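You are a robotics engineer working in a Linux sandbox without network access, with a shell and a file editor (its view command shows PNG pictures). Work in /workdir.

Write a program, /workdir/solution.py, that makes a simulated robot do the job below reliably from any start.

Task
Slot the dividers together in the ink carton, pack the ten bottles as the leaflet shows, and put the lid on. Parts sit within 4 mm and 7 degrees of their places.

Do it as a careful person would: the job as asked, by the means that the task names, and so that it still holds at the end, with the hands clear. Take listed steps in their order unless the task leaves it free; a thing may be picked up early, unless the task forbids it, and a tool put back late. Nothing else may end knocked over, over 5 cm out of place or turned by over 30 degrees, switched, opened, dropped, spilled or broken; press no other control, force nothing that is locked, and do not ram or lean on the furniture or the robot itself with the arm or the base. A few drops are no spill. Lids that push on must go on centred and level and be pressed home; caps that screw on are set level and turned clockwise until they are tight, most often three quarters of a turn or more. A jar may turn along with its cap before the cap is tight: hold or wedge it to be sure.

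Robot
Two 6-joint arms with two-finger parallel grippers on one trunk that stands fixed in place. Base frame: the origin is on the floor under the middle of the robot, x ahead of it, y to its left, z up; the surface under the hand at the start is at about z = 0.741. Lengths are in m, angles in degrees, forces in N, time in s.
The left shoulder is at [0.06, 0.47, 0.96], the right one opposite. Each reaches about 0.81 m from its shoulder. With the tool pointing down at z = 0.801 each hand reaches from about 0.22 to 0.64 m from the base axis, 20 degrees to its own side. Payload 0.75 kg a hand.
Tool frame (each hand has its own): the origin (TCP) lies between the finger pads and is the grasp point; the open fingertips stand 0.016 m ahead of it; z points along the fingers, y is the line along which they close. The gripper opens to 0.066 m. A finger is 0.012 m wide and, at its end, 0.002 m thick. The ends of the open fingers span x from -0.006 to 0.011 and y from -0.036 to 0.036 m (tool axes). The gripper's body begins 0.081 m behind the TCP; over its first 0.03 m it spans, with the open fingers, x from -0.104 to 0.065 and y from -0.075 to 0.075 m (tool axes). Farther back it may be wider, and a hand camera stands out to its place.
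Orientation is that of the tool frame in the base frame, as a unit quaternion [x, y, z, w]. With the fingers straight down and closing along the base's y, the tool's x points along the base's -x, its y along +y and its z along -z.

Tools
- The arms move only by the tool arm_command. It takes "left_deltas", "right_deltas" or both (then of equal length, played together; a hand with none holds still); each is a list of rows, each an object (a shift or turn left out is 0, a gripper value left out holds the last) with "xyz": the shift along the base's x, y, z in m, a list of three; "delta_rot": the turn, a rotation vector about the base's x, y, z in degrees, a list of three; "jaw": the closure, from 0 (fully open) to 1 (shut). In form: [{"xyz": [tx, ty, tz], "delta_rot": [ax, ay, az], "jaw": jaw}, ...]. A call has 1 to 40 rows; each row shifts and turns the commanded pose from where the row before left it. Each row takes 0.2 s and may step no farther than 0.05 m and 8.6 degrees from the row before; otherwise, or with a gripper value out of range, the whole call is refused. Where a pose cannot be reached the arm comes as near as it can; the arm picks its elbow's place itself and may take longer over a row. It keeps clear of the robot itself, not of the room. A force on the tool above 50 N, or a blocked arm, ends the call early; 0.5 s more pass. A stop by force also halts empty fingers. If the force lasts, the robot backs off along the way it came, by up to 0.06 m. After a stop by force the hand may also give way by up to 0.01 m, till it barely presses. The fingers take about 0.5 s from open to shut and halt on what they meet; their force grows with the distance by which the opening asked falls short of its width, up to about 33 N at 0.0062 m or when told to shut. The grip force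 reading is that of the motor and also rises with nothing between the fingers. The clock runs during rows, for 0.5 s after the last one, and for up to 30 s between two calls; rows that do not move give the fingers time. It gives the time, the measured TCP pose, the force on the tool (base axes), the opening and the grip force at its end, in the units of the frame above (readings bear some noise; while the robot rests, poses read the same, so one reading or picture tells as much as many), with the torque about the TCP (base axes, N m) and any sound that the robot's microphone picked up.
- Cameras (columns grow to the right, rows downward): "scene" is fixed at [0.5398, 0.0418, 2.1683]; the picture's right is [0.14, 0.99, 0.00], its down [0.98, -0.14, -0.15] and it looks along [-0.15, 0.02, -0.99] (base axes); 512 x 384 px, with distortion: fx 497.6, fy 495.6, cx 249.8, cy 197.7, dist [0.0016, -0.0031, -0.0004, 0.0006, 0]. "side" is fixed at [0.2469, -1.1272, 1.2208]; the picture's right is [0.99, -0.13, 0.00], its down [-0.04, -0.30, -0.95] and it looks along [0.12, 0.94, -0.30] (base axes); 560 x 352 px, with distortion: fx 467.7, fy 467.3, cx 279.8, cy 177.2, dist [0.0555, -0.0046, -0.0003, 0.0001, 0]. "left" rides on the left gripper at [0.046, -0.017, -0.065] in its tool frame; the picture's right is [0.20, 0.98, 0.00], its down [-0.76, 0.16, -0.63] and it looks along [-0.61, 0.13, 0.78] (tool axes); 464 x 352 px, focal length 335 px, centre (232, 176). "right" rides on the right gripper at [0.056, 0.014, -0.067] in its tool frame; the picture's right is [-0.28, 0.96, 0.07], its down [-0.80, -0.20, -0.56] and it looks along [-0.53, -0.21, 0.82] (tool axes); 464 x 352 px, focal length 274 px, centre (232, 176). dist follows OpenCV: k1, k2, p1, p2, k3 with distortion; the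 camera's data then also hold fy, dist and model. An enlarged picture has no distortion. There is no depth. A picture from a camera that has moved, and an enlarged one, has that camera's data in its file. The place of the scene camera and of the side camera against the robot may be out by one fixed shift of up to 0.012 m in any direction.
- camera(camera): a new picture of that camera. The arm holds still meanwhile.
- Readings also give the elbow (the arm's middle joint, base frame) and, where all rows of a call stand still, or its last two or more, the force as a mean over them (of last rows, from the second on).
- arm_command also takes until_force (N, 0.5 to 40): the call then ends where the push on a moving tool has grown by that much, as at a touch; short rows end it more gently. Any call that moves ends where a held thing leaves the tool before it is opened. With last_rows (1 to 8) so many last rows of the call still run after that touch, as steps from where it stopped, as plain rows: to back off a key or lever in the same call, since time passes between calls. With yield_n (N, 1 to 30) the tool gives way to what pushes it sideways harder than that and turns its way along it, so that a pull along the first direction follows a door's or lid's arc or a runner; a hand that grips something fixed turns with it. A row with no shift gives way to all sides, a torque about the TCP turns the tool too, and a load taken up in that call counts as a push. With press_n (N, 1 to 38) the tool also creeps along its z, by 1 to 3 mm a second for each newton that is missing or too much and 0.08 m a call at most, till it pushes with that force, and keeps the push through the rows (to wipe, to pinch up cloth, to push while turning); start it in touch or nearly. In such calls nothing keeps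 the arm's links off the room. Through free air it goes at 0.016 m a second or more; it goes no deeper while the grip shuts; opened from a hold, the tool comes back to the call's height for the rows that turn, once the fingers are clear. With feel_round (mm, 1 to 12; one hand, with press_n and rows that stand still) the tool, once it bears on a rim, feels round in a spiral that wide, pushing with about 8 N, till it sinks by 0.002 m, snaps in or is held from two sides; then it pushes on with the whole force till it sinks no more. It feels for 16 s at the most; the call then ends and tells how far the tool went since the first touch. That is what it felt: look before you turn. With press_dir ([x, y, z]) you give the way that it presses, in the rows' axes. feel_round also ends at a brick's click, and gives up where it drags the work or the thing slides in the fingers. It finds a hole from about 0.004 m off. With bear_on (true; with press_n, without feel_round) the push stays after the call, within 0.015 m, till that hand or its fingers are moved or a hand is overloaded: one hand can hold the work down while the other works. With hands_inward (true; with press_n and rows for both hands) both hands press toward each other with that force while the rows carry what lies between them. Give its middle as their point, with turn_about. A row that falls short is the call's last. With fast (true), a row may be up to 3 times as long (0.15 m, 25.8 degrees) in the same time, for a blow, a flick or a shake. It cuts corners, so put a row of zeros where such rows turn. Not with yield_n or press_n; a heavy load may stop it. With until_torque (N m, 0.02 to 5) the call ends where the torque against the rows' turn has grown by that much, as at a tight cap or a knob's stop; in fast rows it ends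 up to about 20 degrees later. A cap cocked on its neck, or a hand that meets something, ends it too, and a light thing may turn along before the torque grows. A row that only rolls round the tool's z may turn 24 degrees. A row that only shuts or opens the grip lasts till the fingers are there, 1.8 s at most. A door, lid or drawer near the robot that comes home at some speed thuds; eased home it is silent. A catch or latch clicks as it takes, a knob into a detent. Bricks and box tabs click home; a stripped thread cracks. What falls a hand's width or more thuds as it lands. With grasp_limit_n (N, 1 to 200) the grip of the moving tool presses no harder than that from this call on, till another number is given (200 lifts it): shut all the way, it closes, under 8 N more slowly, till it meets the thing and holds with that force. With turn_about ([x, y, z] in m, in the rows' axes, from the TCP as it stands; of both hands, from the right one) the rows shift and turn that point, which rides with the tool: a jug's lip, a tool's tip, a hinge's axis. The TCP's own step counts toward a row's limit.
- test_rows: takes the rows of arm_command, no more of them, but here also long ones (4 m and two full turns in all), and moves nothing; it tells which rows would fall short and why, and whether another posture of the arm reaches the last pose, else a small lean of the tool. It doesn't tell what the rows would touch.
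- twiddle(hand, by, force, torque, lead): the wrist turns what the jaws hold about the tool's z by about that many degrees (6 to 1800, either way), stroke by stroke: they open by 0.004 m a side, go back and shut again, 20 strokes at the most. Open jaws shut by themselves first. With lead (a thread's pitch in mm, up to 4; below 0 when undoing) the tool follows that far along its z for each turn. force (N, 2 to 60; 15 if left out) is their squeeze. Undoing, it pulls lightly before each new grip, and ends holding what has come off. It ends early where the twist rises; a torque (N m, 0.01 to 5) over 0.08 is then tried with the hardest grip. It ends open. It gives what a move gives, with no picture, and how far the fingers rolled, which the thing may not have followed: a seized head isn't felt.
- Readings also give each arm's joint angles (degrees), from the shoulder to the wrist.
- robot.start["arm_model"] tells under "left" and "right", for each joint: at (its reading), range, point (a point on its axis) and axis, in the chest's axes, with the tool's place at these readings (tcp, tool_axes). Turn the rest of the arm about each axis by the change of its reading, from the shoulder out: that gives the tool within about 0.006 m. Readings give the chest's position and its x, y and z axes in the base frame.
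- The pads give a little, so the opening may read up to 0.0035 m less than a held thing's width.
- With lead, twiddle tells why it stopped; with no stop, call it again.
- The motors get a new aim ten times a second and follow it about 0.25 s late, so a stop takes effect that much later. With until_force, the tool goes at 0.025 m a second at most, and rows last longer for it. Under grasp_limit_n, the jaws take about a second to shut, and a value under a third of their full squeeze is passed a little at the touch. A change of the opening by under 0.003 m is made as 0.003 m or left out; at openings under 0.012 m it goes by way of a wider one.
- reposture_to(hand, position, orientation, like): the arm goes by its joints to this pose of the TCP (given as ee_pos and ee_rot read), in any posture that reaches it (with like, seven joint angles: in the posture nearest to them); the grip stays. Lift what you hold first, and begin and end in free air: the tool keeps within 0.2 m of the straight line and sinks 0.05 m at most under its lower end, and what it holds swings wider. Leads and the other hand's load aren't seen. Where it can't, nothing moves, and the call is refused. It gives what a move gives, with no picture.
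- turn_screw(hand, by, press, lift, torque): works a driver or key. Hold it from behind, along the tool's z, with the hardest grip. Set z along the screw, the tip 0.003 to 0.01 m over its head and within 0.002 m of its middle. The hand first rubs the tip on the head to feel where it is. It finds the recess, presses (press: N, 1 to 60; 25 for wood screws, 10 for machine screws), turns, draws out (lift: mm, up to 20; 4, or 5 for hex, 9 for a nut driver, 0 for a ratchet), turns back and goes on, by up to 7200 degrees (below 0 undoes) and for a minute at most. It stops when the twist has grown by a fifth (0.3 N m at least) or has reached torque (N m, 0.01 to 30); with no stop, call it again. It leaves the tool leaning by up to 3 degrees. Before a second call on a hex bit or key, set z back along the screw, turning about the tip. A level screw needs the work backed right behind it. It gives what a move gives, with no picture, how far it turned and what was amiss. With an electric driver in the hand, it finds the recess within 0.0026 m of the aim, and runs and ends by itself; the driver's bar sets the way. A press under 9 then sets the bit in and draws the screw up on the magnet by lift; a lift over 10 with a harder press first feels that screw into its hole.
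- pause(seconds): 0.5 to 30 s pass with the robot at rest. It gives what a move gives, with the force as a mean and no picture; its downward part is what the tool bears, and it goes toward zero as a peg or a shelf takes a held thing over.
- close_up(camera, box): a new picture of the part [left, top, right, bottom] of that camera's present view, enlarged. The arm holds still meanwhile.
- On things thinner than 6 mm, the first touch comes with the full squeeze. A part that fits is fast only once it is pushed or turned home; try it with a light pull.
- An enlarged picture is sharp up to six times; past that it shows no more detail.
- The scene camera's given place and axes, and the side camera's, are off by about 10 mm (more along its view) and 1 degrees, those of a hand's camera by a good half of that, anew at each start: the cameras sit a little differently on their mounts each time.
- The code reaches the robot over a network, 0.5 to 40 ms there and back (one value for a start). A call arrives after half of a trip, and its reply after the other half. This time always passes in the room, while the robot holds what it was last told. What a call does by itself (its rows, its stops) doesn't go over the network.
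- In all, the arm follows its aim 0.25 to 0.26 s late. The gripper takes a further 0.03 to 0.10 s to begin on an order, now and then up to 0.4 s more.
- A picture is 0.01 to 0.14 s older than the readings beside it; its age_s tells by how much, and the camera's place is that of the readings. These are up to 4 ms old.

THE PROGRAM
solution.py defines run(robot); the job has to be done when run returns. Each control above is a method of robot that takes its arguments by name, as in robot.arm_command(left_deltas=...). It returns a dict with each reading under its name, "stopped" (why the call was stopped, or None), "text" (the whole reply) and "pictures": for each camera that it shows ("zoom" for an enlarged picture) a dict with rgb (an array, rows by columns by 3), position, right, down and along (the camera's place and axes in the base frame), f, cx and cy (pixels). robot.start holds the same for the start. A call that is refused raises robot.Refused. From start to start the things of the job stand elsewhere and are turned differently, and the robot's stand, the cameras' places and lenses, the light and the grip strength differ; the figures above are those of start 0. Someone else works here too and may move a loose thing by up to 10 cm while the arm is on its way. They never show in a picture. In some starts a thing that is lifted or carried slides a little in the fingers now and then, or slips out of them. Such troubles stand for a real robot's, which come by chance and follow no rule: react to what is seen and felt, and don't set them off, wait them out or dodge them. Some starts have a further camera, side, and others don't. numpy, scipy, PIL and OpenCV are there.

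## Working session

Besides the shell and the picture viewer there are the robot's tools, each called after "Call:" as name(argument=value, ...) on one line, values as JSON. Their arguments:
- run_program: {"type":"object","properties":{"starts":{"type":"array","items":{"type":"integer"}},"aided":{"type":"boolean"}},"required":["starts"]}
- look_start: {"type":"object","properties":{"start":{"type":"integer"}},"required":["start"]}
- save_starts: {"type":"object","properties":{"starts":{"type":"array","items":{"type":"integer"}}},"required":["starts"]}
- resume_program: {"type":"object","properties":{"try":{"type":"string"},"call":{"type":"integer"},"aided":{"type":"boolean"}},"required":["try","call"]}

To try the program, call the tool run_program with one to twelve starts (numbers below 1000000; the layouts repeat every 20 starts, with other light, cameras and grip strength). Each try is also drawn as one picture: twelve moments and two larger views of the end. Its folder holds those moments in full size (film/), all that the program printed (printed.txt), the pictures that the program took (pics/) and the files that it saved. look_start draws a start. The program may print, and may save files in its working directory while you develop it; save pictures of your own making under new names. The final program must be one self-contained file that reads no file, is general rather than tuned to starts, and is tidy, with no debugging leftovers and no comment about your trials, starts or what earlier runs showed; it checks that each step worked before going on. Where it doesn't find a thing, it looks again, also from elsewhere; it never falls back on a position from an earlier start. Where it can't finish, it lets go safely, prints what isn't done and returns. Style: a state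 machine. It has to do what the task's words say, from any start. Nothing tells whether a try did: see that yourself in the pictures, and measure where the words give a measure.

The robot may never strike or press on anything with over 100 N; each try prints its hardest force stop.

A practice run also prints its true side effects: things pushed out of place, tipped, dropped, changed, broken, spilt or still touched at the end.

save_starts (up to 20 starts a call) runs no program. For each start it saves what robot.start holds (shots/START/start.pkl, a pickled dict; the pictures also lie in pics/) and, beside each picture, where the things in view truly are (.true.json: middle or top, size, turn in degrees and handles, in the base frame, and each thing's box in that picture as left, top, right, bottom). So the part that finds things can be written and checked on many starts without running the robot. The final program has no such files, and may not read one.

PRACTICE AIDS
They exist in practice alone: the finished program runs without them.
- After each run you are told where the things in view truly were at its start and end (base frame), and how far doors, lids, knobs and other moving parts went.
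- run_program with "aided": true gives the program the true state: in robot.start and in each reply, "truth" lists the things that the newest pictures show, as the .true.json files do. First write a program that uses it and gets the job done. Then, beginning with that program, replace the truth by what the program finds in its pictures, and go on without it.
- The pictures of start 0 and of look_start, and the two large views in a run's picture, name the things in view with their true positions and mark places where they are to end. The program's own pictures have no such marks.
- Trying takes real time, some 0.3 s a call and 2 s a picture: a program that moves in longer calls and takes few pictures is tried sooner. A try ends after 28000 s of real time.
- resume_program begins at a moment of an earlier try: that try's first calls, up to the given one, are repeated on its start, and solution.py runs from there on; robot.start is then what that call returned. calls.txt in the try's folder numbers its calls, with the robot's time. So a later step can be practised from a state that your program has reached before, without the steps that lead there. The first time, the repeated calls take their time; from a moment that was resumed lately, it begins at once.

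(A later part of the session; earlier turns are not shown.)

```bash
cd /workdir && ls && wc -l src/* && cat src/10_base.py src/20_shapes.py
```

```text
dev
mont.py
pics
runs
shots
solution.py
src
start0
v
  250 src/10_base.py
  226 src/20_shapes.py
  222 src/30_vision.py
  264 src/40_world.py
  291 src/50_arm.py
  159 src/60_plan.py
  403 src/70_job.py
 1815 total
"""Packs the ink carton: slots the dividers together, puts in the ten bottles, fits the lid.

The parts fit to about a millimetre, while the arms and cameras are off by far more. So every
picture is matched against the outlines of the parts, and the matches feed one Kalman filter that
holds the parts' poses together with the errors of the cameras and the joints. A state machine
(class Job) works from that estimate and checks each step by sight and by feel.

Lengths are in metres and angles in radians; the shapes of the parts are written in millimetres.
A pose is a 4 x 4 matrix.
"""
import itertools
from collections import namedtuple

import cv2
import numpy as np
from numpy.linalg import inv, norm
from scipy.spatial.transform import Rotation

MM = 1e-3
DEG = np.pi / 180


# ------------------------------------------------------------------------------------ geometry

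def shift(x=0.0, y=0.0, z=0.0):
    """A pure shift; arrays give a stack of poses."""
    offset = np.stack(np.broadcast_arrays(x, y, z), axis=-1)
    pose = np.tile(np.eye(4), offset.shape[:-1] + (1, 1))
    pose[..., :3, 3] = offset
    return pose


def turn(axis, angle):
    """A pure turn about "x", "y" or "z"; an array gives a stack of poses."""
    i, j = {"x": (1, 2), "y": (2, 0), "z": (0, 1)}[axis]
    pose = shift(np.zeros(np.shape(angle)))
    pose[..., i, i] = pose[..., j, j] = np.cos(angle)
    pose[..., j, i] = np.sin(angle)
    pose[..., i, j] = -np.sin(angle)
    return pose


def stretch(scale):
    return np.eye(4) * np.where(np.arange(4) < 3, np.asarray(scale)[..., None, None], 1)


def to_pose(step):
    """The pose of a step: a shift and a rotation vector."""
    step = np.asarray(step, float)
    pose = shift(step[..., 0], step[..., 1], step[..., 2])
    pose[..., :3, :3] = Rotation.from_rotvec(step[..., 3:6]).as_matrix()
    return pose


def to_step(pose):
    return np.r_[pose[:3, 3], Rotation.from_matrix(pose[:3, :3]).as_rotvec()]


def step_between(start, end):
    """The shift and rotation vector, in the base's axes, that lead from one pose to another."""
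    return np.r_[end[:3, 3] - start[:3, 3], to_step(end @ inv(start))[3:]]


def carry(pose, points):
    """Points (n, 3) of a frame, as seen from outside it."""
    return points @ np.swapaxes(pose[..., :3, :3], -1, -2) + pose[..., None, :3, 3]


def raised(pose, height):
    return shift(z=height) @ pose


def yaw_of(pose):
    return np.arctan2(pose[..., 1, 0], pose[..., 0, 0])


def tilt_of(pose):
    return np.arccos(np.clip(pose[..., 2, 2], -1, 1))


def unit(vectors):
    return vectors / np.maximum(norm(vectors, axis=-1, keepdims=True), 1e-12)


def ramp(value, zero, one):
    return np.clip((value - zero) / (one - zero), 0, 1)


def grid(*axes):
    """All combinations of the given values, as one flat array for each axis."""
    return [values.ravel() for values in np.meshgrid(*axes, indexing="ij")]


def spread(x, y, z, roll, pitch, yaw):
    """Six sizes that go with a step, given in millimetres and degrees."""
    return np.array([x * MM, y * MM, z * MM, roll * DEG, pitch * DEG, yaw * DEG])


# ---------------------------------------------------------------------------------- kinematics

ELBOW_OFFSET, UPPER_ARM, FOREARM, HAND_LENGTH = 0.05955, 0.3, 0.3, 0.1998
SHOULDERS = {"left": shift(0.06, 0.47, 0.96), "right": shift(0.06, -0.47, 0.96)}
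POINTING_DOWN = turn("y", np.pi)


def joint_frames(q):
    """The frames of the six joints and of the tool, seen from the shoulder."""
    frames = [turn("z", q[..., 0])]
    for link in (turn("y", q[..., 1]),
                 shift(ELBOW_OFFSET, 0, UPPER_ARM) @ turn("y", q[..., 2] - np.pi / 2),
                 shift(FOREARM) @ turn("x", q[..., 3]),
                 turn("y", q[..., 4]),
                 turn("x", q[..., 5]),
                 shift(HAND_LENGTH) @ turn("y", np.pi / 2)):
        frames.append(frames[-1] @ link)
    return frames


def joint_twists(frames):
    """For each joint a column: the velocity that it gives the origin, and its axis."""
    axes = np.array([frame[:3, k] for frame, k in zip(frames, (2, 1, 1, 0, 1, 0))])
    points = np.array([frame[:3, 3] for frame in frames[:6]])
    return np.hstack([np.cross(points, axes), axes]).T


def joints_for(tool):
    """Joint angles for tool poses seen from the shoulder; NaN where out of reach."""
    x, y, z = np.moveaxis(tool[..., :3, 3] - HAND_LENGTH * tool[..., :3, 2], -1, 0)
    upper, crank = np.hypot(ELBOW_OFFSET, UPPER_ARM), np.arctan2(ELBOW_OFFSET, UPPER_ARM)
    span = np.sqrt(x * x + y * y + z * z)
    with np.errstate(invalid="ignore"):
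        rise = np.arccos((upper ** 2 + span ** 2 - FOREARM ** 2) / (2 * upper * span))
        bend = np.arccos((upper ** 2 + FOREARM ** 2 - span ** 2) / (2 * upper * FOREARM))
    waist = np.arctan2(y, x)
    shoulder = np.pi / 2 - np.arctan2(z, np.hypot(x, y)) - rise - crank
    elbow = np.pi - bend + crank
    wrist = turn("y", np.pi / 2 - shoulder - elbow) @ turn("z", -waist) @ tool @ turn("y", -np.pi / 2)
    return np.stack([waist, shoulder, elbow,
                     np.arctan2(wrist[..., 1, 0], -wrist[..., 2, 0]),
                     np.arccos(np.clip(wrist[..., 0, 0], -1, 1)),
                     np.arctan2(wrist[..., 0, 1], wrist[..., 0, 2])], axis=-1)


# ------------------------------------------------------------------------------- the estimate

class Belief:
    """A joint Gaussian estimate of everything that is only roughly known."""

    def __init__(self):
        self.mean = np.zeros(0)
        self.cov = np.zeros((0, 0))

    def add(self, sigma):
        """Adds unknowns with mean zero and returns their place in the state."""
        span = slice(len(self.mean), len(self.mean) + len(sigma))
        self.mean = np.pad(self.mean, (0, len(sigma)))
        self.cov = np.pad(self.cov, (0, len(sigma)))
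        self.reset(span, sigma)
        return span

    def reset(self, span, sigma):
        self.mean[span] = self.cov[span, :] = self.cov[:, span] = 0
        self.cov[span, span] = np.diag(np.square(sigma))

    def absorb(self, model, info, pull):
        """Iterated Kalman update with the likelihood exp(pull . m - m . info . m / 2).

        model() gives m and its Jacobian at the present mean.
        """
        start = self.mean.copy()
        for _ in range(3):
            value, jacobian = model()
            cross = self.cov @ jacobian.T
            gain = cross @ inv(np.eye(len(value)) + info @ jacobian @ cross)
            self.mean = start + gain @ (pull + info @ (jacobian @ (self.mean - start) - value))
        cov = self.cov - gain @ info @ cross.T
        self.cov = (cov + cov.T) / 2


class Frame:
    """A pose in the estimate: a nominal pose on a parent frame, followed by an unknown step."""

    def __init__(self, belief, parent, nominal, sigma):
        self.belief, self.parent, self.nominal = belief, parent, nominal
        self.span = belief.add(sigma)

    def put(self, parent, nominal, sigma):
        """Forgets what was known and starts afresh on this parent."""
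        self.parent, self.nominal = parent, nominal
        self.belief.reset(self.span, sigma)

    def loosen(self, sigma, pivot=np.zeros(3)):
        """Allows for an unknown shift, and a turn about a point of the frame."""
        root = own_steps(shift(*-pivot), np.diag(sigma))
        self.belief.cov[self.span, self.span] += root @ root.T

    @property
    def local(self):
        return self.nominal @ to_pose(self.belief.mean[self.span])

    @property
    def pose(self):
        return self.parent.pose @ self.local if self.parent else self.local

    def linearise(self):
        """The pose, and its twist in the base frame for each unknown of the estimate."""
        base, twists = (self.parent.linearise() if self.parent
                        else (np.eye(4), np.zeros((6, len(self.belief.mean)))))
        pose, axes = base @ self.local, (base @ self.nominal)[:3, :3]
        twists[:, self.span] = np.block([[axes, np.cross(pose[:3, 3], axes.T).T],
                                         [np.zeros((3, 3)), axes]])
        return pose, twists


class ToolFrame:
    """A hand's true pose: the joint readings, each with an unknown offset, from the shoulder."""

    OFFSETS = np.array([0.8, 0.5, 0.5, 3.0, 3.0, 2.0]) * DEG

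    def __init__(self, belief, shoulder):
        self.belief, self.shoulder = belief, shoulder
        self.span = belief.add(self.OFFSETS)
        self.reading = np.zeros(6)

    def frames_at(self, reading):
        shoulder = self.shoulder.pose
        return [shoulder @ frame for frame in joint_frames(reading + self.belief.mean[self.span])]

    def reading_for(self, pose):
        return joints_for(inv(self.shoulder.pose) @ pose) - self.belief.mean[self.span]

    @property
    def pose(self):
        return self.frames_at(self.reading)[-1]

    def linearise(self):
        twists, frames = self.shoulder.linearise()[1], self.frames_at(self.reading)
        twists[:, self.span] = joint_twists(frames)
        return frames[-1], twists


def own_steps(pose, twists):
    """Twists in the base frame, written as steps of a frame at that pose."""
    back = pose[:3, :3].T
    return np.vstack([back @ (twists[:3] + np.cross(twists[3:].T, pose[:3, 3]).T), back @ twists[3:]])


def root_of(cov):
    values, vectors = np.linalg.eigh(cov)
    return vectors * np.sqrt(np.maximum(values, 0))


# -------------------------------------------------------------------------------------- shapes
# Each has its origin in the middle of its foot and its length along x.

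CARTON_SIZE, WALL, FLOOR = (220.0, 90.3, 62.65), 2.85, 3.8
LID_SIZE, HANDLE_LENGTH, HANDLE_HEIGHT, HANDLE_RADIUS = (229.0, 99.15, 43.7), 78.0, 67.65, 3.85
RACK_SIZE, RACK_PITCH, RACK_FLOOR = (68.3, 172.7, 21.0), 35.3, 7.7
LONG_LENGTH, SHORT_LENGTH, CARD_THICKNESS, CARD_HEIGHT, CHAMFER = 212.7, 82.9, 2.9, 56.9, 2.95
BODY_RADIUS, BODY_HEIGHT, CAP_RADIUS, CAP_FOOT, BOTTLE_HEIGHT = 18.6, 53.9, 11.15, 65.0, 84.25
LABEL_HEIGHTS = (19.7, 47.0)
CELL_PITCH = 43.35
SLOTS = CELL_PITCH * np.array([-1.5, 1.5, -0.5, 0.5])
LEAFLET_WIDTH, LEAFLET_HEIGHT, LEAFLET_LEAN = 441.0, 319.0, 29 * DEG

INKS = ("red", "blue", "black")
EAST, NORTH, UP = np.eye(3)


class Shape:
    """What a thing looks like and what room it takes.

    edges: points on its outlines, for exact matching. Each row holds the point, the way the edge
        runs, the normals of the two faces that meet there, whether the first of them is a top face
        that catches the light and, for the outline of a round bar, the bar's radius.
    boxes, drums: solids, for what it hides and what may hit it.
    probes: pairs of points that should both have (or not both have) a colour, for finding it.
    """

    def __init__(self):
        self.edges, self.boxes, self.drums, self.probes = np.zeros((0, 14)), [], [], []

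    @property
    def extent(self):
        """No solid part is farther than this from the origin."""
        return max([norm(np.maximum(-low, high)) for low, high in self.boxes]
                   + [norm(drum[1:]) for drum in self.drums])

    def add_edge(self, points, tangent, face, other_face, lit=False, radius=0.0):
        rows = np.zeros((len(points), 14))
        rows[:, 0:3], rows[:, 3:6], rows[:, 6:9], rows[:, 9:12] = points * MM, tangent, face, other_face
        rows[:, 12], rows[:, 13] = lit, radius * MM
        self.edges = np.vstack([self.edges, rows])

    def add_line(self, start, end, face, other_face, pitch=2.0, **kind):
        way = np.subtract(end, start)
        count = max(1, round(norm(way) / pitch))
        self.add_edge(start + np.outer((np.arange(count) + 0.5) / count, way), unit(way),
                      face, other_face, **kind)

    def add_bar(self, start, end, radius, pitch=1.0):
        for side in (-1, 1):
            self.add_line(start, end, UP, -UP, pitch, radius=side * radius)

    def add_box(self, low, high):
        self.boxes.append((np.multiply(low, MM), np.multiply(high, MM)))

    def add_probes(self, colour, weight, points, twins=None):
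        pairs = np.stack([points, points if twins is None else twins]) * MM
        self.probes.append((colour, weight, pairs))


def radials(count):
    angles = np.arange(count) * 2 * np.pi / count
    return np.column_stack([np.cos(angles), np.sin(angles), np.zeros(count)])


def border(length, width, pitch):
    """Points round a level rectangle."""
    corners = np.array([[1, 1, 0], [-1, 1, 0], [-1, -1, 0], [1, -1, 0], [1, 1, 0]]) * [length, width, 0] / 2
    return np.vstack([np.linspace(a, b, max(1, round(norm(b - a) / pitch)), endpoint=False)
                      for a, b in itertools.pairwise(corners)])


def block_shape(size, wall=None):
    """A brown block, or with a wall thickness an open box."""
    shape, half, top = Shape(), np.array([size[0], size[1], 0]) / 2, size[2] * UP
    for out in (EAST, NORTH, -EAST, -NORTH):
        along = np.cross(UP, out)
        a, b = (out - along) * half, (out + along) * half
        shape.add_line(a + top, b + top, UP, out, lit=True)
        shape.add_line(a, b, out, out, pitch=5)
        shape.add_line(b, b + top, out, along)
        if wall:
            shape.add_line(a + top + wall * (along - out), b + top - wall * (along + out), UP, -out, lit=True)
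            shape.add_box(*np.sort([a, b + top - wall * out], axis=0))
    shape.add_box(-half, half + (FLOOR * UP if wall else top))
    for weight, margin in ((0.7, -8), (0.3, -40), (-1, 10)):
        points = border(size[0] + margin, size[1] + margin, 18)
        shape.add_probes("brown", weight, points, points + top)
    return shape


def lid_shape():
    shape, end, height = block_shape(LID_SIZE), HANDLE_LENGTH / 2, HANDLE_HEIGHT
    shape.add_bar((8 - end, 0, height), (end - 8, 0, height), HANDLE_RADIUS)
    shape.add_box((-end - HANDLE_RADIUS, -HANDLE_RADIUS, LID_SIZE[2]),
                  (end + HANDLE_RADIUS, HANDLE_RADIUS, height + HANDLE_RADIUS))
    bar = np.linspace((8 - end, 0, height), (end - 8, 0, height), 7)
    shape.add_probes("brown", -0.3, bar)
    return shape


def carton_shape():
    shape = block_shape(CARTON_SIZE, WALL)
    shape.add_probes("white", -2, np.linspace((0, -35, CARTON_SIZE[2]), (0, 35, CARTON_SIZE[2]), 15))
    return shape


def divider_shape(length, slots):
    """A card with cut corners; slots are those that open upward."""
    shape, end, top, cut = Shape(), length / 2, CARD_HEIGHT, CHAMFER
    outline = [(cut - end, 0), (-end, cut), (-end, top - cut), (cut - end, top)]
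    for x in sorted(slots):
        outline += [(x - 5, top), (x - 2, top - 5), (x - 2, top / 2),
                    (x + 2, top / 2), (x + 2, top - 5), (x + 5, top)]
    outline += [(end - cut, top), (end, top - cut), (end, cut), (end - cut, 0), (cut - end, 0)]
    corners = np.insert(np.array(outline, float), 1, 0, axis=1)
    normals = unit(np.cross(np.diff(corners, axis=0), NORTH))
    half = NORTH * CARD_THICKNESS / 2
    for k, (a, b) in enumerate(itertools.pairwise(corners)):
        for side in (-1, 1):
            shape.add_line(a + side * half, b + side * half, normals[k], side * NORTH,
                           pitch=1.5, lit=normals[k][2] > 0.6)
        shape.add_line(a - half / 2, a + half / 2, normals[k], normals[k - 1], pitch=0.7)
    shape.add_box(-end * EAST - half, end * EAST + half + top * UP)
    return shape


def bottle_shape(ink):
    shape, out = Shape(), radials(64)
    around = np.cross(UP, out)
    shape.add_edge(CAP_RADIUS * out + BOTTLE_HEIGHT * UP, around, UP, out)
    shape.add_edge(BODY_RADIUS * out + BODY_HEIGHT * UP, around, -out, -out)
    for height in LABEL_HEIGHTS:
        shape.add_edge(BODY_RADIUS * out + height * UP, around, out - 0.1 * UP, out - 0.1 * UP)
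    shape.add_bar((CAP_FOOT + 2) * UP, (BOTTLE_HEIGHT - 1) * UP, CAP_RADIUS, pitch=1.5)
    shape.add_bar(6 * UP, (BODY_HEIGHT - 1) * UP, BODY_RADIUS, pitch=2.0)
    shape.drums = MM * np.array([[0, BODY_HEIGHT, BODY_RADIUS], [0, BODY_HEIGHT + 5, BODY_RADIUS - 4],
                                 [CAP_FOOT, BOTTLE_HEIGHT, CAP_RADIUS]])
    out = radials(10)
    shape.add_probes(ink, 0.5, (CAP_RADIUS - 3) * out + BOTTLE_HEIGHT * UP)
    shape.add_probes(ink, 0.5, (BODY_RADIUS - 3) * out + BODY_HEIGHT * UP)
    shape.add_probes("table", -0.3, (BODY_RADIUS - 4) * out + 8 * UP)
    ring = (BODY_RADIUS + 4) * out
    shape.add_probes(ink, -1, ring + LABEL_HEIGHTS[1] * UP, (CAP_RADIUS + 5) * out + BOTTLE_HEIGHT * UP)
    return shape


def on_leaflet(left, right, bottom, top, count=3):
    """Points of a patch of the sheet, which is measured from the middle of its lower edge."""
    across, up = grid(np.linspace(left, right, count), np.linspace(bottom, top, count))
    return np.column_stack([up * np.sin(LEAFLET_LEAN), -across, up * np.cos(LEAFLET_LEAN) + 2])


def leaflet_shape():
    shape, half = Shape(), LEAFLET_WIDTH / 2
    for low, high in itertools.pairwise(np.linspace(0, LEAFLET_HEIGHT, 13)):
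        shape.add_box((low * np.sin(LEAFLET_LEAN), -half, 0), (220, half, high * np.cos(LEAFLET_LEAN)))
    blank = [(115, 210, 108, 185), (0, 210, 294, 312), (-212, -168, 8, 92), (-45, 16, 8, 80),
             (195, 214, 8, 90), (85, 125, 47, 49)]
    drawn = [(29, 182, 17, 38), (29, 182, 58, 79), (-135, -75, 35, 55), (-190, -130, 218, 232),
             (35, 70, 135, 148)]
    beside = [(-half - 7, -half - 7, 10, 300), (half + 7, half + 7, 10, 300), (-200, 200, -10, -10)]
    for colour, weight, patches in (("white", 0.5, blank), ("brown", 0.5, drawn), ("white", -0.5, drawn),
                                    ("brown", -0.5, blank), ("white", -0.2, beside)):
        shape.add_probes(colour, weight, np.vstack([on_leaflet(*patch) for patch in patches]))
    return shape


def fingers_shape():
    """The edges of the fully open fingers that their own camera sees, in the tool frame."""
    shape = Shape()
    for side in (-1, 1):
        for line in (((-2.1, 33.33, 17.05), (8.0, 33.33, 17.05)), ((-2.1, 33.33, 17.05), (-11.69, 35.92, -10.58)),
                     ((8.0, 35.11, 17.05), (13.56, 47.16, -10.58))):
            shape.add_line(*np.multiply(line, (1, side, 1)), UP, -UP, pitch=0.7)
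    return shape


OPEN_FINGERS = fingers_shape()
CARTON, LID, RACK, LEAFLET = carton_shape(), lid_shape(), block_shape(RACK_SIZE), leaflet_shape()
LONG_DIVIDER, SHORT_DIVIDER = divider_shape(LONG_LENGTH, SLOTS), divider_shape(SHORT_LENGTH, ())
BOTTLES = {ink: bottle_shape(ink) for ink in INKS}


def distance_to(shape, points):
    """How far points of the shape's own frame are from its solids; below zero inside."""
    excesses = [np.maximum(low - points, points - high) for low, high in shape.boxes]
    for low, high, radius in shape.drums:
        excesses.append(np.stack([norm(points[..., :2], axis=-1) - radius,
                                  np.maximum(low - points[..., 2], points[..., 2] - high)], axis=-1))
    return np.min([norm(np.maximum(excess, 0), axis=-1) + np.minimum(excess.max(axis=-1), 0)
                   for excess in excesses], axis=0)


def skin_of(shape):
    """Points round the top and the foot of a shape's solids."""
    rims = [border(*(high - low)[:2], 0.008) + np.r_[(low + high)[:2] / 2, z]
            for low, high in shape.boxes for z in (low[2], high[2])]
    return np.vstack(rims + [drum[2] * radials(12) + z * UP for drum in shape.drums for z in drum[:2]])


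def hidden_by(boxes, drums, eye, points, margin):
    """Which points the solids, grown by the margin, hide from the eye."""
    rays, hidden = points - eye + 1e-12, np.zeros(len(points), bool)
    for low, high in boxes:
        near, far = np.sort([(low - margin - eye) / rays, (high + margin - eye) / rays], axis=0)
        hidden |= np.maximum(near.max(axis=1), 0) < np.minimum(far.min(axis=1), 1)
    for low, high, radius in drums:
        near, far = np.sort(np.outer([low - margin - eye[2], high + margin - eye[2]], 1 / rays[:, 2]), axis=0)
        square = np.sum(rays[:, :2] ** 2, axis=1)
        nearest = -rays[:, :2] @ eye[:2] / square
        half = np.sqrt(np.maximum(nearest ** 2 - (eye[:2] @ eye[:2] - (radius + margin) ** 2) / square, 0))
        hidden |= np.maximum(near, nearest - half).clip(min=0) < np.minimum(far, nearest + half).clip(max=1)
    return hidden


def finger_points(gap):
    """Points along the edges of the two fingers, in the tool frame: (2, n, 3)."""
    levels = np.array([17, 13, 9, 4, 0, -6, -13, -20, -29, -38, -46, -52, -58, -66, -81])
    back, front, inner, outer = (np.interp(levels, [-81, -58, -46, -29, 17], values) for values in (
        [-17, -21, -25, -18.5, -2.5], [17, 20, 22, 17.5, 8], [5, 5, 5, 4, 0], [25, 25, 25, 22, 2]))
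    finger = np.vstack([np.column_stack([x, y, levels]) for x in (back, front) for y in (inner, outer)])
    finger = finger * MM + gap / 2 * NORTH
    return np.stack([finger, finger * [1, -1, 1]])
```

```bash
cd /workdir && cat src/30_vision.py src/40_world.py
```

```text
# -------------------------------------------------------------------------------------- vision

RANDOM = np.random.default_rng(0)
HALF_HIDDEN_MATCH, GOOD_MATCH, SURE_MATCH = 0.36, 0.45, 0.56
GOOD_RESEMBLANCE = 0.3

Guess = namedtuple("Guess", "resemblance pose scale")
Match = namedtuple("Match", "pose scale info pull quality count")


class Picture:
    """An undistorted picture, the camera's frame, and which pixels the robot leaves clear."""

    def __init__(self, shot, frame):
        self.frame, self.f = frame, shot["f"]
        self.centre = np.array([shot["cx"], shot["cy"]]) - 0.5
        self.rgb = cv2.GaussianBlur(np.asarray(shot["rgb"], np.float32), (0, 0), 0.6)
        self.clear = np.pad(np.ones(np.subtract(self.rgb.shape[:2], 6), np.uint8), 3)
        self.colours = None

    def project(self, points):
        """Pixels of points that are given in the camera's frame."""
        return self.centre + self.f * points[..., :2] / np.maximum(points[..., 2:], 1e-4)

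    def lookup(self, layer, pixels):
        column, row = np.moveaxis(np.rint(pixels).astype(int), -1, 0)
        return layer[row.clip(0, layer.shape[0] - 1), column.clip(0, layer.shape[1] - 1)]

    def cover(self, points, margin):
        """Marks the convex hull of these points of the base frame as hidden."""
        points = carry(inv(self.frame.pose), points)
        points = (points[points[:, 2] > 2 * MM, None] + margin * radials(6)).reshape(-1, 3)
        if len(points):
            cv2.fillConvexPoly(self.clear, cv2.convexHull(self.project(points).astype(np.int32)), 0)

    def classify(self, table_height):
        """Rates each pixel for each colour of the job, taking the table's own colour as the reference."""
        smooth = np.log(cv2.GaussianBlur(self.rgb, (0, 0), 0.8) + 6)
        spots = np.column_stack(grid(np.arange(0.3, 0.6, 0.01), np.arange(-0.55, 0.6, 0.01), table_height))
        pixels = self.project(carry(inv(self.frame.pose), spots))
        samples = self.lookup(smooth, pixels)[self.lookup(self.clear, pixels) > 0]
        if len(samples) < 50:
            samples = smooth[self.clear > 0][::20]
        greenness = samples[:, 1] - samples[:, 0]
        red, green, blue = np.moveaxis(smooth - np.median(samples[greenness >= np.median(greenness)], axis=0), 2, 0)
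        redness, blueness = smooth[..., 0] - smooth[..., 1], smooth[..., 2] - smooth[..., 1]
        warmth = redness - blueness
        grey = ramp(np.abs(warmth), 0.42, 0.28)
        rating = {
            "red": ramp(redness + 0.5 * np.minimum(blueness, 0), 0.3, 0.5),
            "blue": ramp(blueness, 0.2, 0.35) * ramp(warmth, -0.25, -0.45),
            "black": grey * ramp(red - green, 0.05, 0.13) * ramp(green, 0.3, 0.05),
            "white": grey * ramp(red - green, 0.04, 0.1) * ramp(np.minimum(red, blue + 0.1), 0.1, 0.25),
            "table": (ramp(red - green, 0.13, 0.06) * ramp(np.abs(blue - green), 0.2, 0.1)
                      * ramp(green, -1.2, -0.8))}
        rating["brown"] = (ramp(red - green, 0.15, 0.3) * ramp(warmth, 0.1, 0.25) * (1 - rating["red"])
                           * (1 - rating["white"] * ramp(green, 0.2, 0.4)))
        self.colours = {name: np.where(self.clear, layer, 0.3).astype(np.float32)
                        for name, layer in rating.items()}

    def resemblance(self, shape, poses):
        """How well the colours speak for the shape at each of these poses; 1 at best."""
        poses, total = inv(self.frame.pose) @ poses, 0
        for colour, weight, pairs in shape.probes:
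            seen = [self.lookup(self.colours[colour], self.project(carry(poses, points)))
                    for points in pairs]
            total = total + weight * np.minimum(*seen).mean(axis=-1)
        return total

    def edges_across(self, pixels, normals, signs, reach):
        """The clearest edges within reach along each normal: their offsets and strengths (n, k)."""
        steps = np.arange(-reach - 1, reach + 1.5, 0.5)
        strip = 0
        for aside in (-1.2, 0, 1.2):
            spots = (pixels + aside * normals[:, ::-1] * [1, -1])[:, None] + steps[:, None] * normals[:, None]
            strip = strip + cv2.remap(self.rgb, spots.astype(np.float32), None, cv2.INTER_CUBIC) / 3
        slope = strip[:, 2:] - strip[:, :-2]
        size = norm(slope, axis=2)
        before, here, after = size[:, :-2], size[:, 1:-1], size[:, 2:]
        contrast = here / (strip[:, 2:-2].mean(axis=2) + 40)
        strength = contrast ** 2 / (contrast ** 2 + 0.04 ** 2) * (here > before) * (here >= after)
        strength *= np.where(slope[:, 1:-1] @ [1, -0.4, 0] * signs[:, None] < 0, 0.3, 1)
        strength *= self.lookup(self.clear, spots[:, 2:-2])
        strength *= np.sqrt(here / (cv2.dilate(here, np.ones((1, 13), np.uint8)) + 1e-6))
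        offsets = steps[2:-2] + 0.25 * (before - after) / np.minimum(before - 2 * here + after, -1e-6)
        best = np.argsort(-strength, axis=1)[:, :3 + reach // 5]
        return np.take_along_axis(offsets, best, 1).clip(-99, 99), np.take_along_axis(strength, best, 1)


class Outline:
    """The edge points of a shape that a picture should show, and how they move with the shape."""

    def __init__(self, picture, shape, pose, scale, others):
        camera = picture.frame.pose
        seen = inv(camera) @ pose
        points, tangent, face, other_face, lit, radius = np.split(shape.edges, [3, 6, 9, 12, 13], axis=1)
        to_eye = inv(seen)[:3, 3] / scale - points
        across = np.cross(tangent, to_eye)
        nearness = radius / np.maximum(norm(across, axis=1, keepdims=True), 1e-6)
        points = points + radius * (np.sqrt(np.maximum(1 - nearness ** 2, 0)) * unit(across)
                                    + nearness * np.cross(unit(across), tangent))
        facing = np.maximum(np.sum(face * to_eye, axis=1), np.sum(other_face * to_eye, axis=1))
        spots = carry(seen, scale * points)
        keep = np.flatnonzero((facing > 0) & (np.abs(nearness[:, 0]) < 0.8) & (spots[:, 2] > 0.02)
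                              & (norm(across, axis=1) > 0.2 * norm(to_eye, axis=1))
                              & (picture.lookup(picture.clear, picture.project(spots)) > 0))
        keep = keep[~hidden_by([], shape.drums, inv(seen)[:3, 3] / scale, points[keep], -0.3 * MM)]
        for other_shape, other_pose in others:
            if len(keep):
                back = inv(other_pose)
                keep = keep[~hidden_by(other_shape.boxes, other_shape.drums, (back @ camera)[:3, 3],
                                       carry(back @ pose, scale * points[keep]), 1.2 * MM)]
        points, spots, turned = points[keep], spots[keep], seen[:3, :3]
        self.pixels = picture.project(spots)
        self.per_metre = picture.f / spots[:, 2]
        plane = np.cross(spots, tangent[keep] @ turned.T)
        plane /= np.maximum(norm(plane[:, :2], axis=1, keepdims=True), 1e-12)
        self.normals = plane[:, :2]
        gradient = self.per_metre[:, None] * plane @ turned
        self.jacobian = np.column_stack([gradient, np.cross(scale * points, gradient),
                                         np.sum(points * gradient, axis=1)])
        self.signs = (-np.sign(np.sum(gradient * other_face[keep], axis=1)) * lit[keep, 0]
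                      * (np.sum(face * to_eye, axis=1)[keep] > 0))


def closest_edges(offsets, strengths, expected, width):
    """For each outline point, the offset of the edge that suits it best, and how well it does."""
    suits = strengths * np.exp(-0.5 * ((offsets - expected[:, None]) / width[:, None]) ** 2)
    rows, best = np.arange(len(suits)), suits.argmax(axis=1)
    return offsets[rows, best], suits[rows, best]


def anneal(score, count, first=600, later=150, rounds=9):
    """Maximises score(guesses, width) over vectors of standard normal unknowns, coarse to fine."""
    guesses = np.vstack([np.zeros(count), 1.2 * RANDOM.standard_normal((first, count))])
    for width in 0.5 * 0.65 ** np.arange(rounds):
        elite = guesses[np.argsort(-score(guesses, width))[:12]]
        parents = elite[RANDOM.integers(12, size=(3, later))]
        guesses = np.vstack([elite, parents[0] + 0.5 * (parents[1] - parents[2])
                             + 0.6 * width * RANDOM.standard_normal((later, count))])
    return elite[0]


def match_outline(picture, shape, pose, scale, cov, others):
    """Fits a shape to a picture's edges; cov is the doubt about its pose (as own step) and scale.

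    Returns a Match, or None if too little of the shape is in view.
    """
    root, guess = root_of(cov), np.zeros(7)
    for first in (True, False, False):
        step = root @ guess
        outline = Outline(picture, shape, pose @ to_pose(step), scale + step[6], others)
        count = len(outline.pixels)
        if count < 25:
            return None
        moves = outline.jacobian @ root
        doubt = norm(moves, axis=1)
        noise = np.hypot(0.35, 0.15 * MM * outline.per_metre)
        reach = int(np.clip(3 * np.percentile(doubt, 90), 4, 50)) if first else 5
        offsets, strengths = picture.edges_across(outline.pixels, outline.normals, outline.signs, reach)
        offsets += (moves @ guess)[:, None]
        if first:
            few = slice(None, None, 1 + count // 160)

            def score(guesses, width):
                miss = offsets[few] - (guesses @ moves[few].T)[..., None]
                suits = strengths[few] / (1 + (miss / np.hypot(2 * noise, 0.5 * width * doubt)[few, None]) ** 2)
                return suits.max(axis=2).mean(axis=1) - 0.004 * np.sum(guesses ** 2, axis=1)

            guess = anneal(score, 7, *((600, 150) if reach > 5 else (60, 30, 4)))
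        for width in (4, 3, 2, 2):
            found, suits = closest_edges(offsets, strengths, moves @ guess, width * noise)
            weights = suits / noise ** 2 / (2 + count / 30)
            guess = np.linalg.solve(moves.T * weights @ moves + np.eye(7), moves.T @ (weights * found))
    weighted = outline.jacobian.T * weights
    step = root @ guess
    return Match(pose @ to_pose(step), scale + step[6], weighted @ outline.jacobian,
                 weighted @ (found - moves @ guess), suits.mean(), count)


def likely_poses(picture, shape, table, scale, yaws, count, scale_doubt=0.0):
    """The most promising distinct Guesses at where on the table a shape stands, best first."""
    pitch = 0.006 if len(yaws) == 1 else 0.015
    places = table @ shift(*grid(np.arange(0.12, 0.92, pitch), np.arange(-0.8, 0.85, pitch)))
    colour, _, pairs = shape.probes[0]
    tops = picture.project(carry(inv(picture.frame.pose) @ places, pairs[1, ::3]))
    places = places[np.mean(picture.lookup(picture.colours[colour], tops) > 0.5, axis=1) > 0.1]
    if not len(places):
        return []
    scores = np.array([picture.resemblance(shape, places @ turn("z", yaw) @ stretch(scale)) for yaw in yaws])
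    poses, scores = places @ turn("z", yaws[scores.argmax(axis=0)]), scores.max(axis=0)
    sigma, found = np.array([pitch, pitch, 6 * DEG * (len(yaws) > 1), scale_doubt]), []
    while len(found) < count and scores.max() > 0.1:
        seed = poses[scores.argmax()]

        def guess(unknowns):
            x, y, yaw, growth = (unknowns * sigma).T
            pose = seed @ shift(x, y) @ turn("z", yaw)
            return Guess(picture.resemblance(shape, pose @ stretch(scale + growth)), pose, scale + growth)

        found.append(guess(anneal(lambda unknowns, _: guess(unknowns).resemblance, 4, 300, 100, 7)))
        scores[norm(poses[:, :2, 3] - seed[:2, 3], axis=1) < 4.5 * pitch] = 0
    return sorted(found, key=lambda entry: -entry.resemblance)


def stitch(whole, tiles):
    """One large shot out of enlarged tiles, each brought to the brightness of the whole view."""
    zoom = tiles[0]["f"] / whole["f"]
    rough = cv2.resize(np.asarray(whole["rgb"], np.float32), None, fx=zoom, fy=zoom)
    large = {"rgb": rough.copy(), "f": tiles[0]["f"], "cx": zoom * whole["cx"], "cy": zoom * whole["cy"]}
    for tile in tiles:
        k = large["f"] / tile["f"]
        warp = np.array([[k, 0, large["cx"] - 0.5 - k * (tile["cx"] - 0.5)],
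                         [0, k, large["cy"] - 0.5 - k * (tile["cy"] - 0.5)]])
        rgb = np.asarray(tile["rgb"], np.float32)
        inner = np.pad(np.ones(np.subtract(rgb.shape[:2], 4), np.uint8), 2)
        inside = cv2.warpAffine(inner, warp, rough.shape[1::-1], flags=cv2.INTER_NEAREST) > 0
        pixels = cv2.warpAffine(rgb, warp, rough.shape[1::-1], flags=cv2.INTER_CUBIC)[inside].clip(min=0)
        large["rgb"][inside] = pixels * rough[inside].mean(axis=0) / pixels.mean(axis=0)
    return large


# ----------------------------------------------------------------------------------- the world

KNOWN = spread(0.01, 0.01, 0.01, 0.01, 0.01, 0.01)
SPOTTED = spread(5, 5, 0.1, 0.02, 0.02, 2.5)
ANYWHERE = spread(200, 200, 0.1, 0.02, 0.02, 30)
IN_RACK = spread(10, 0.5, 0.3, 0.5, 0.2, 0.4)


class Thing:
    """A thing of the job. Its frame rides with the table, the rack, the carton or a hand."""

    def __init__(self, world, name, shape, frame=None):
        self.world, self.name, self.shape = world, name, shape
        self.frame = frame or Frame(world.belief, world.table, np.eye(4), KNOWN)
        self.own_scale = 1.0 if shape in (LEAFLET, OPEN_FINGERS) else None
        self.found = False
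        self.seat = None

    @property
    def pose(self):
        return self.frame.pose

    @property
    def scale(self):
        return self.own_scale or self.world.scale


class World:
    """Finds the things in pictures and keeps their estimate up to date."""

    def __init__(self):
        self.belief = Belief()
        self.size_span = self.belief.add([0.03])
        self.table = Frame(self.belief, None, shift(z=0.741), spread(0, 0, 8, 0, 0, 0))
        self.table_edge = None
        self.leaflet, self.carton = Thing(self, "leaflet", LEAFLET), Thing(self, "carton", CARTON)
        self.lid, self.rack = Thing(self, "lid", LID), Thing(self, "rack", RACK)
        self.long_divider = Thing(self, "long divider", LONG_DIVIDER)
        self.short_dividers = [Thing(self, "short divider", SHORT_DIVIDER) for _ in SLOTS]
        self.dividers = [self.long_divider] + self.short_dividers
        self.bottles = [Thing(self, "bottle", None) for _ in range(10)]
        self.things = [self.carton, self.lid, self.rack] + self.dividers + self.bottles + [self.leaflet]

    @property
    def scale(self):
        return 0.985 + self.belief.mean[self.size_span][0]

    def sized(self, x=0.0, y=0.0, z=0.0):
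        """A shift that is given in the shapes' millimetres."""
        return shift(*(np.multiply(value, MM * self.scale) for value in (x, y, z)))

    def solids(self, *apart_from):
        return [(thing.shape, thing.pose @ stretch(thing.scale))
                for thing in self.things if thing.found and thing not in apart_from]

    def distance(self, points, solids, far=0.1):
        """How far points are from the nearest of the solids, up to a limit."""
        nearest = np.full(points.shape[:-1], far)
        for shape, pose in solids:
            near = np.hypot(points[..., 0] - pose[0, 3], points[..., 1] - pose[1, 3]) < shape.extent + far
            if near.any():
                nearest[near] = np.minimum(nearest[near], distance_to(shape, carry(inv(pose), points[near])))
        return nearest

    def riders(self, frame):
        return [thing for thing in self.things if thing.found and thing.frame.parent is frame]

    # Following things that have been found.

    def relation(self, picture, thing):
        """The Jacobian of a thing's own step against the camera, and of its scale."""
        pose, twists = thing.frame.linearise()
        jacobian = np.zeros((7, len(self.belief.mean)))
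        jacobian[:6] = own_steps(pose, twists - picture.frame.linearise()[1])
        jacobian[6, self.size_span] = thing.own_scale is None
        return jacobian

    def match(self, picture, thing):
        jacobian = self.relation(picture, thing)
        return match_outline(picture, thing.shape, thing.pose, thing.scale,
                             jacobian @ self.belief.cov @ jacobian.T, self.solids(thing))

    def absorb(self, picture, thing, match):
        seen = inv(picture.frame.pose) @ match.pose

        def model():
            miss = to_step(inv(picture.frame.pose @ seen) @ thing.pose)
            return np.r_[miss, thing.scale - match.scale], self.relation(picture, thing)

        self.belief.absorb(model, match.info, match.pull)

    def measure(self, picture, thing, *doubts, pivot=np.zeros(3)):
        """True if the thing is about where it is thought to be, False if not, None if out of sight.

        The doubts, smallest first, are how far it may have moved since it was last seen. A larger
        one is taken only where it explains the picture clearly better.
        """
        cov, best, bar = self.belief.cov, None, GOOD_MATCH
        for doubt in doubts or [KNOWN]:
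            self.belief.cov = cov.copy()
            thing.frame.loosen(doubt, pivot)
            match = self.match(picture, thing)
            if match and match.quality >= bar:
                best, bar = (match, self.belief.cov), match.quality + 0.08
            bar = max(bar, SURE_MATCH)
            if match is None or bar > 0.88:
                break
        self.belief.cov = best[1] if best else cov
        if best:
            self.absorb(picture, thing, best[0])
        return True if best else None if match is None else False

    def align(self, picture):
        """Brings a camera that may be several degrees off into line, by the things' colours."""
        picture.classify(self.table.pose[2, 3])
        camera, twists = picture.frame.linearise()
        jacobian = own_steps(camera, twists)
        root, solids = root_of(jacobian @ self.belief.cov @ jacobian.T), self.solids()

        def score(guesses, _):
            undo = camera @ inv(to_pose(guesses @ root.T)) @ inv(camera)
            return sum(picture.resemblance(shape, undo @ pose) * (1 if len(shape.drums) else 3)
                       for shape, pose in solids) - 0.02 * np.sum(guesses ** 2, axis=1)

        best = camera @ to_pose(root @ anneal(score, 6, 2500, 200, 12))

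        def model():
            pose, twists = picture.frame.linearise()
            return to_step(inv(best) @ pose), own_steps(pose, twists)

        moves = [own_steps(shift(x, y, 0.3), np.eye(6))[:2] for x, y, _ in 0.08 * radials(3)]
        self.belief.absorb(model, sum(move.T @ move for move in moves) / (6 * MM) ** 2, np.zeros(6))

    # Finding things.

    def is_plausible(self, guess):
        return guess.resemblance >= GOOD_RESEMBLANCE and self.inside_table(guess.pose[:2, 3]) > -0.08

    def is_taken(self, pose, *apart_from):
        """Whether something that has been found already stands at this place."""
        return any(distance_to(shape, (inv(other) @ raised(pose, 2 * MM))[:3, 3]) < 8 * MM
                   for shape, other in self.solids(*apart_from))

    def try_out(self, picture, thing, pose, parent, sigma):
        """The Match of a thing that is supposed to be near this pose, if its edges bear that out."""
        thing.frame.put(parent, inv(parent.pose) @ pose, sigma)
        match = self.match(picture, thing)
        return match if match and match.quality >= (HALF_HIDDEN_MATCH if thing is self.rack else SURE_MATCH) else None

    def lose(self, thing):
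        """Forgets a thing, so that it is looked for anew. What is packed stays with the carton."""
        thing.found, thing.seat = False, None
        if thing is self.rack:
            for divider in self.riders(thing.frame):
                self.lose(divider)

    def stand(self, picture, thing, match):
        """Enters a thing that has been found on the table."""
        thing.frame.put(self.table, shift(*match.pose[:2, 3]) @ turn("z", yaw_of(match.pose)), ANYWHERE)
        self.absorb(picture, thing, match)
        thing.found = True

    def search(self, picture):
        """Looks through a picture for all things that have not been found."""
        picture.classify(self.table.pose[2, 3])
        if self.table_edge is None:
            self.trace_table(picture)
        if not self.leaflet.found:
            self.search_leaflet(picture)
        for thing in (self.lid, self.carton, self.rack):
            if not thing.found:
                self.search_block(picture, thing)
        self.search_bottles(picture)
        missing = [divider for divider in self.dividers if not divider.found]
        if self.rack.found and missing:
            for divider in missing:
                self.search_rack(picture, divider)
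            if len(missing) > 1 and not self.riders(self.rack.frame):
                self.lose(self.rack)

    def search_leaflet(self, picture):
        guesses = [guess for scale in (0.88, 0.96, 1.04) for guess in
                   likely_poses(picture, LEAFLET, self.table.pose, scale, np.arange(-35, 36, 7) * DEG, 2, 0.05)]
        best = max(guesses, key=lambda guess: guess.resemblance, default=None)
        if best and best.resemblance > 0.55:
            self.leaflet.own_scale, info = float(best.scale), np.diag([1e5, 1e5, 0, 0, 0, 1e4, 0])
            self.stand(picture, self.leaflet, Match(best.pose, best.scale, info, np.zeros(7), best.resemblance, 0))

    def search_block(self, picture, thing):
        yaws, riders, tried = yaw_of(thing.pose) + np.arange(-85, 90, 10) * DEG, self.riders(thing.frame), []
        for guess in likely_poses(picture, thing.shape, self.table.pose, self.scale, yaws, 12):
            if self.is_plausible(guess) and not self.is_taken(guess.pose, *riders):
                match = self.try_out(picture, thing, guess.pose, self.table, SPOTTED)
                if match:
                    tried.append((guess.resemblance + 2 * match.quality, match))
        if tried:
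            self.stand(picture, thing, max(tried, key=lambda entry: entry[0])[1])
        else:
            thing.frame.put(self.table, shift(-1) @ turn("z", yaws.mean()), KNOWN)

    def search_bottles(self, picture):
        missing, tried = [bottle for bottle in self.bottles if not bottle.found], []
        for ink in INKS if missing else ():
            missing[0].shape = BOTTLES[ink]
            for guess in likely_poses(picture, BOTTLES[ink], self.table.pose, self.scale, np.zeros(1), 14):
                if self.is_plausible(guess) and not self.is_taken(guess.pose):
                    match = self.try_out(picture, missing[0], guess.pose, self.table, SPOTTED)
                    if match:
                        tried.append((guess.resemblance + 2 * match.quality, ink, picture.frame.pose, match))
        for _, ink, camera, match in sorted(tried, key=lambda entry: -entry[0]):
            match = match._replace(pose=picture.frame.pose @ inv(camera) @ match.pose)
            if missing and not self.is_taken(match.pose):
                bottle = missing.pop()
                bottle.name, bottle.shape = f"{ink} bottle", BOTTLES[ink]
                self.stand(picture, bottle, match)

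    def search_rack(self, picture, divider):
        slots = self.rack.pose @ self.sized(0, RACK_PITCH * np.arange(-2, 3), RACK_FLOOR)
        tried = [(self.try_out(picture, divider, slot, self.rack.frame, IN_RACK), slot) for slot in slots
                 if all(abs((inv(slot) @ other.pose)[1, 3]) > 0.01 for other in self.riders(self.rack.frame))]
        tried = [entry for entry in tried if entry[0]]
        if tried:
            match, slot = max(tried, key=lambda entry: entry[0].quality)
            divider.frame.put(self.rack.frame, inv(self.rack.pose) @ slot, IN_RACK)
            self.absorb(picture, divider, match)
            divider.found = True

    def trace_table(self, picture):
        """Notes how far the table's top reaches."""
        x, y = np.meshgrid(np.arange(0.1, 0.8, 0.004), np.arange(-0.7, 0.7, 0.004))
        spots = carry(inv(picture.frame.pose) @ self.table.pose, np.stack([x, y, 0 * x], axis=-1))
        bare = (picture.lookup(picture.colours["table"], picture.project(spots)) > 0.6).astype(np.uint8)
        labels = cv2.connectedComponents(cv2.morphologyEx(bare, cv2.MORPH_OPEN, np.ones((7, 7))))[1]
        largest = labels == 1 + np.bincount(labels.ravel(), minlength=2)[1:].argmax()
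        if largest.any():
            self.table_edge = cv2.convexHull(np.column_stack([x[largest], y[largest]]).astype(np.float32))[:, 0]

    def inside_table(self, points):
        """How far inside the table's edge the points lie."""
        inward = unit(np.roll(self.table_edge, -1, axis=0) - self.table_edge)[:, ::-1] * [-1, 1]
        return np.min(points[..., :2] @ inward.T - np.sum(inward * self.table_edge, axis=1), axis=-1)

    def read_leaflet(self, picture):
        """The inks of the leaflet's three bottle steps in their order, or None if not legible."""
        def sample(*patch):
            points = carry(inv(picture.frame.pose) @ self.leaflet.pose,
                           on_leaflet(*patch, 20) * MM * self.leaflet.scale)
            pixels = picture.project(points)
            return np.log(picture.lookup(picture.rgb, pixels) + 6), picture.lookup(picture.clear, pixels) > 0

        paper, clear = sample(-210, 210, 10, 280)
        if not self.leaflet.found or clear.sum() < 40:
            return None
        paper, shown = np.percentile(paper[clear], 70, axis=0), []
        for patch in ((122, 157, 232, 264), (-172, -148, 136, 170), (-51, -12, 129, 166)):
            tone, clear = sample(*patch)
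            red, green, blue = (tone - paper).T
            inks = (red - green > 0.5, blue - red > 0.4, (green < -0.9) & (np.abs(red - blue) < 0.25))
            shown.append(np.mean(np.array(inks) & clear, axis=1))
        ranked = sorted((-np.array(shown)[range(3), order].sum(), order)
                        for order in itertools.permutations(range(3)))
        return [INKS[k] for k in ranked[0][1]] if ranked[1][0] - ranked[0][0] > 0.15 else None
```

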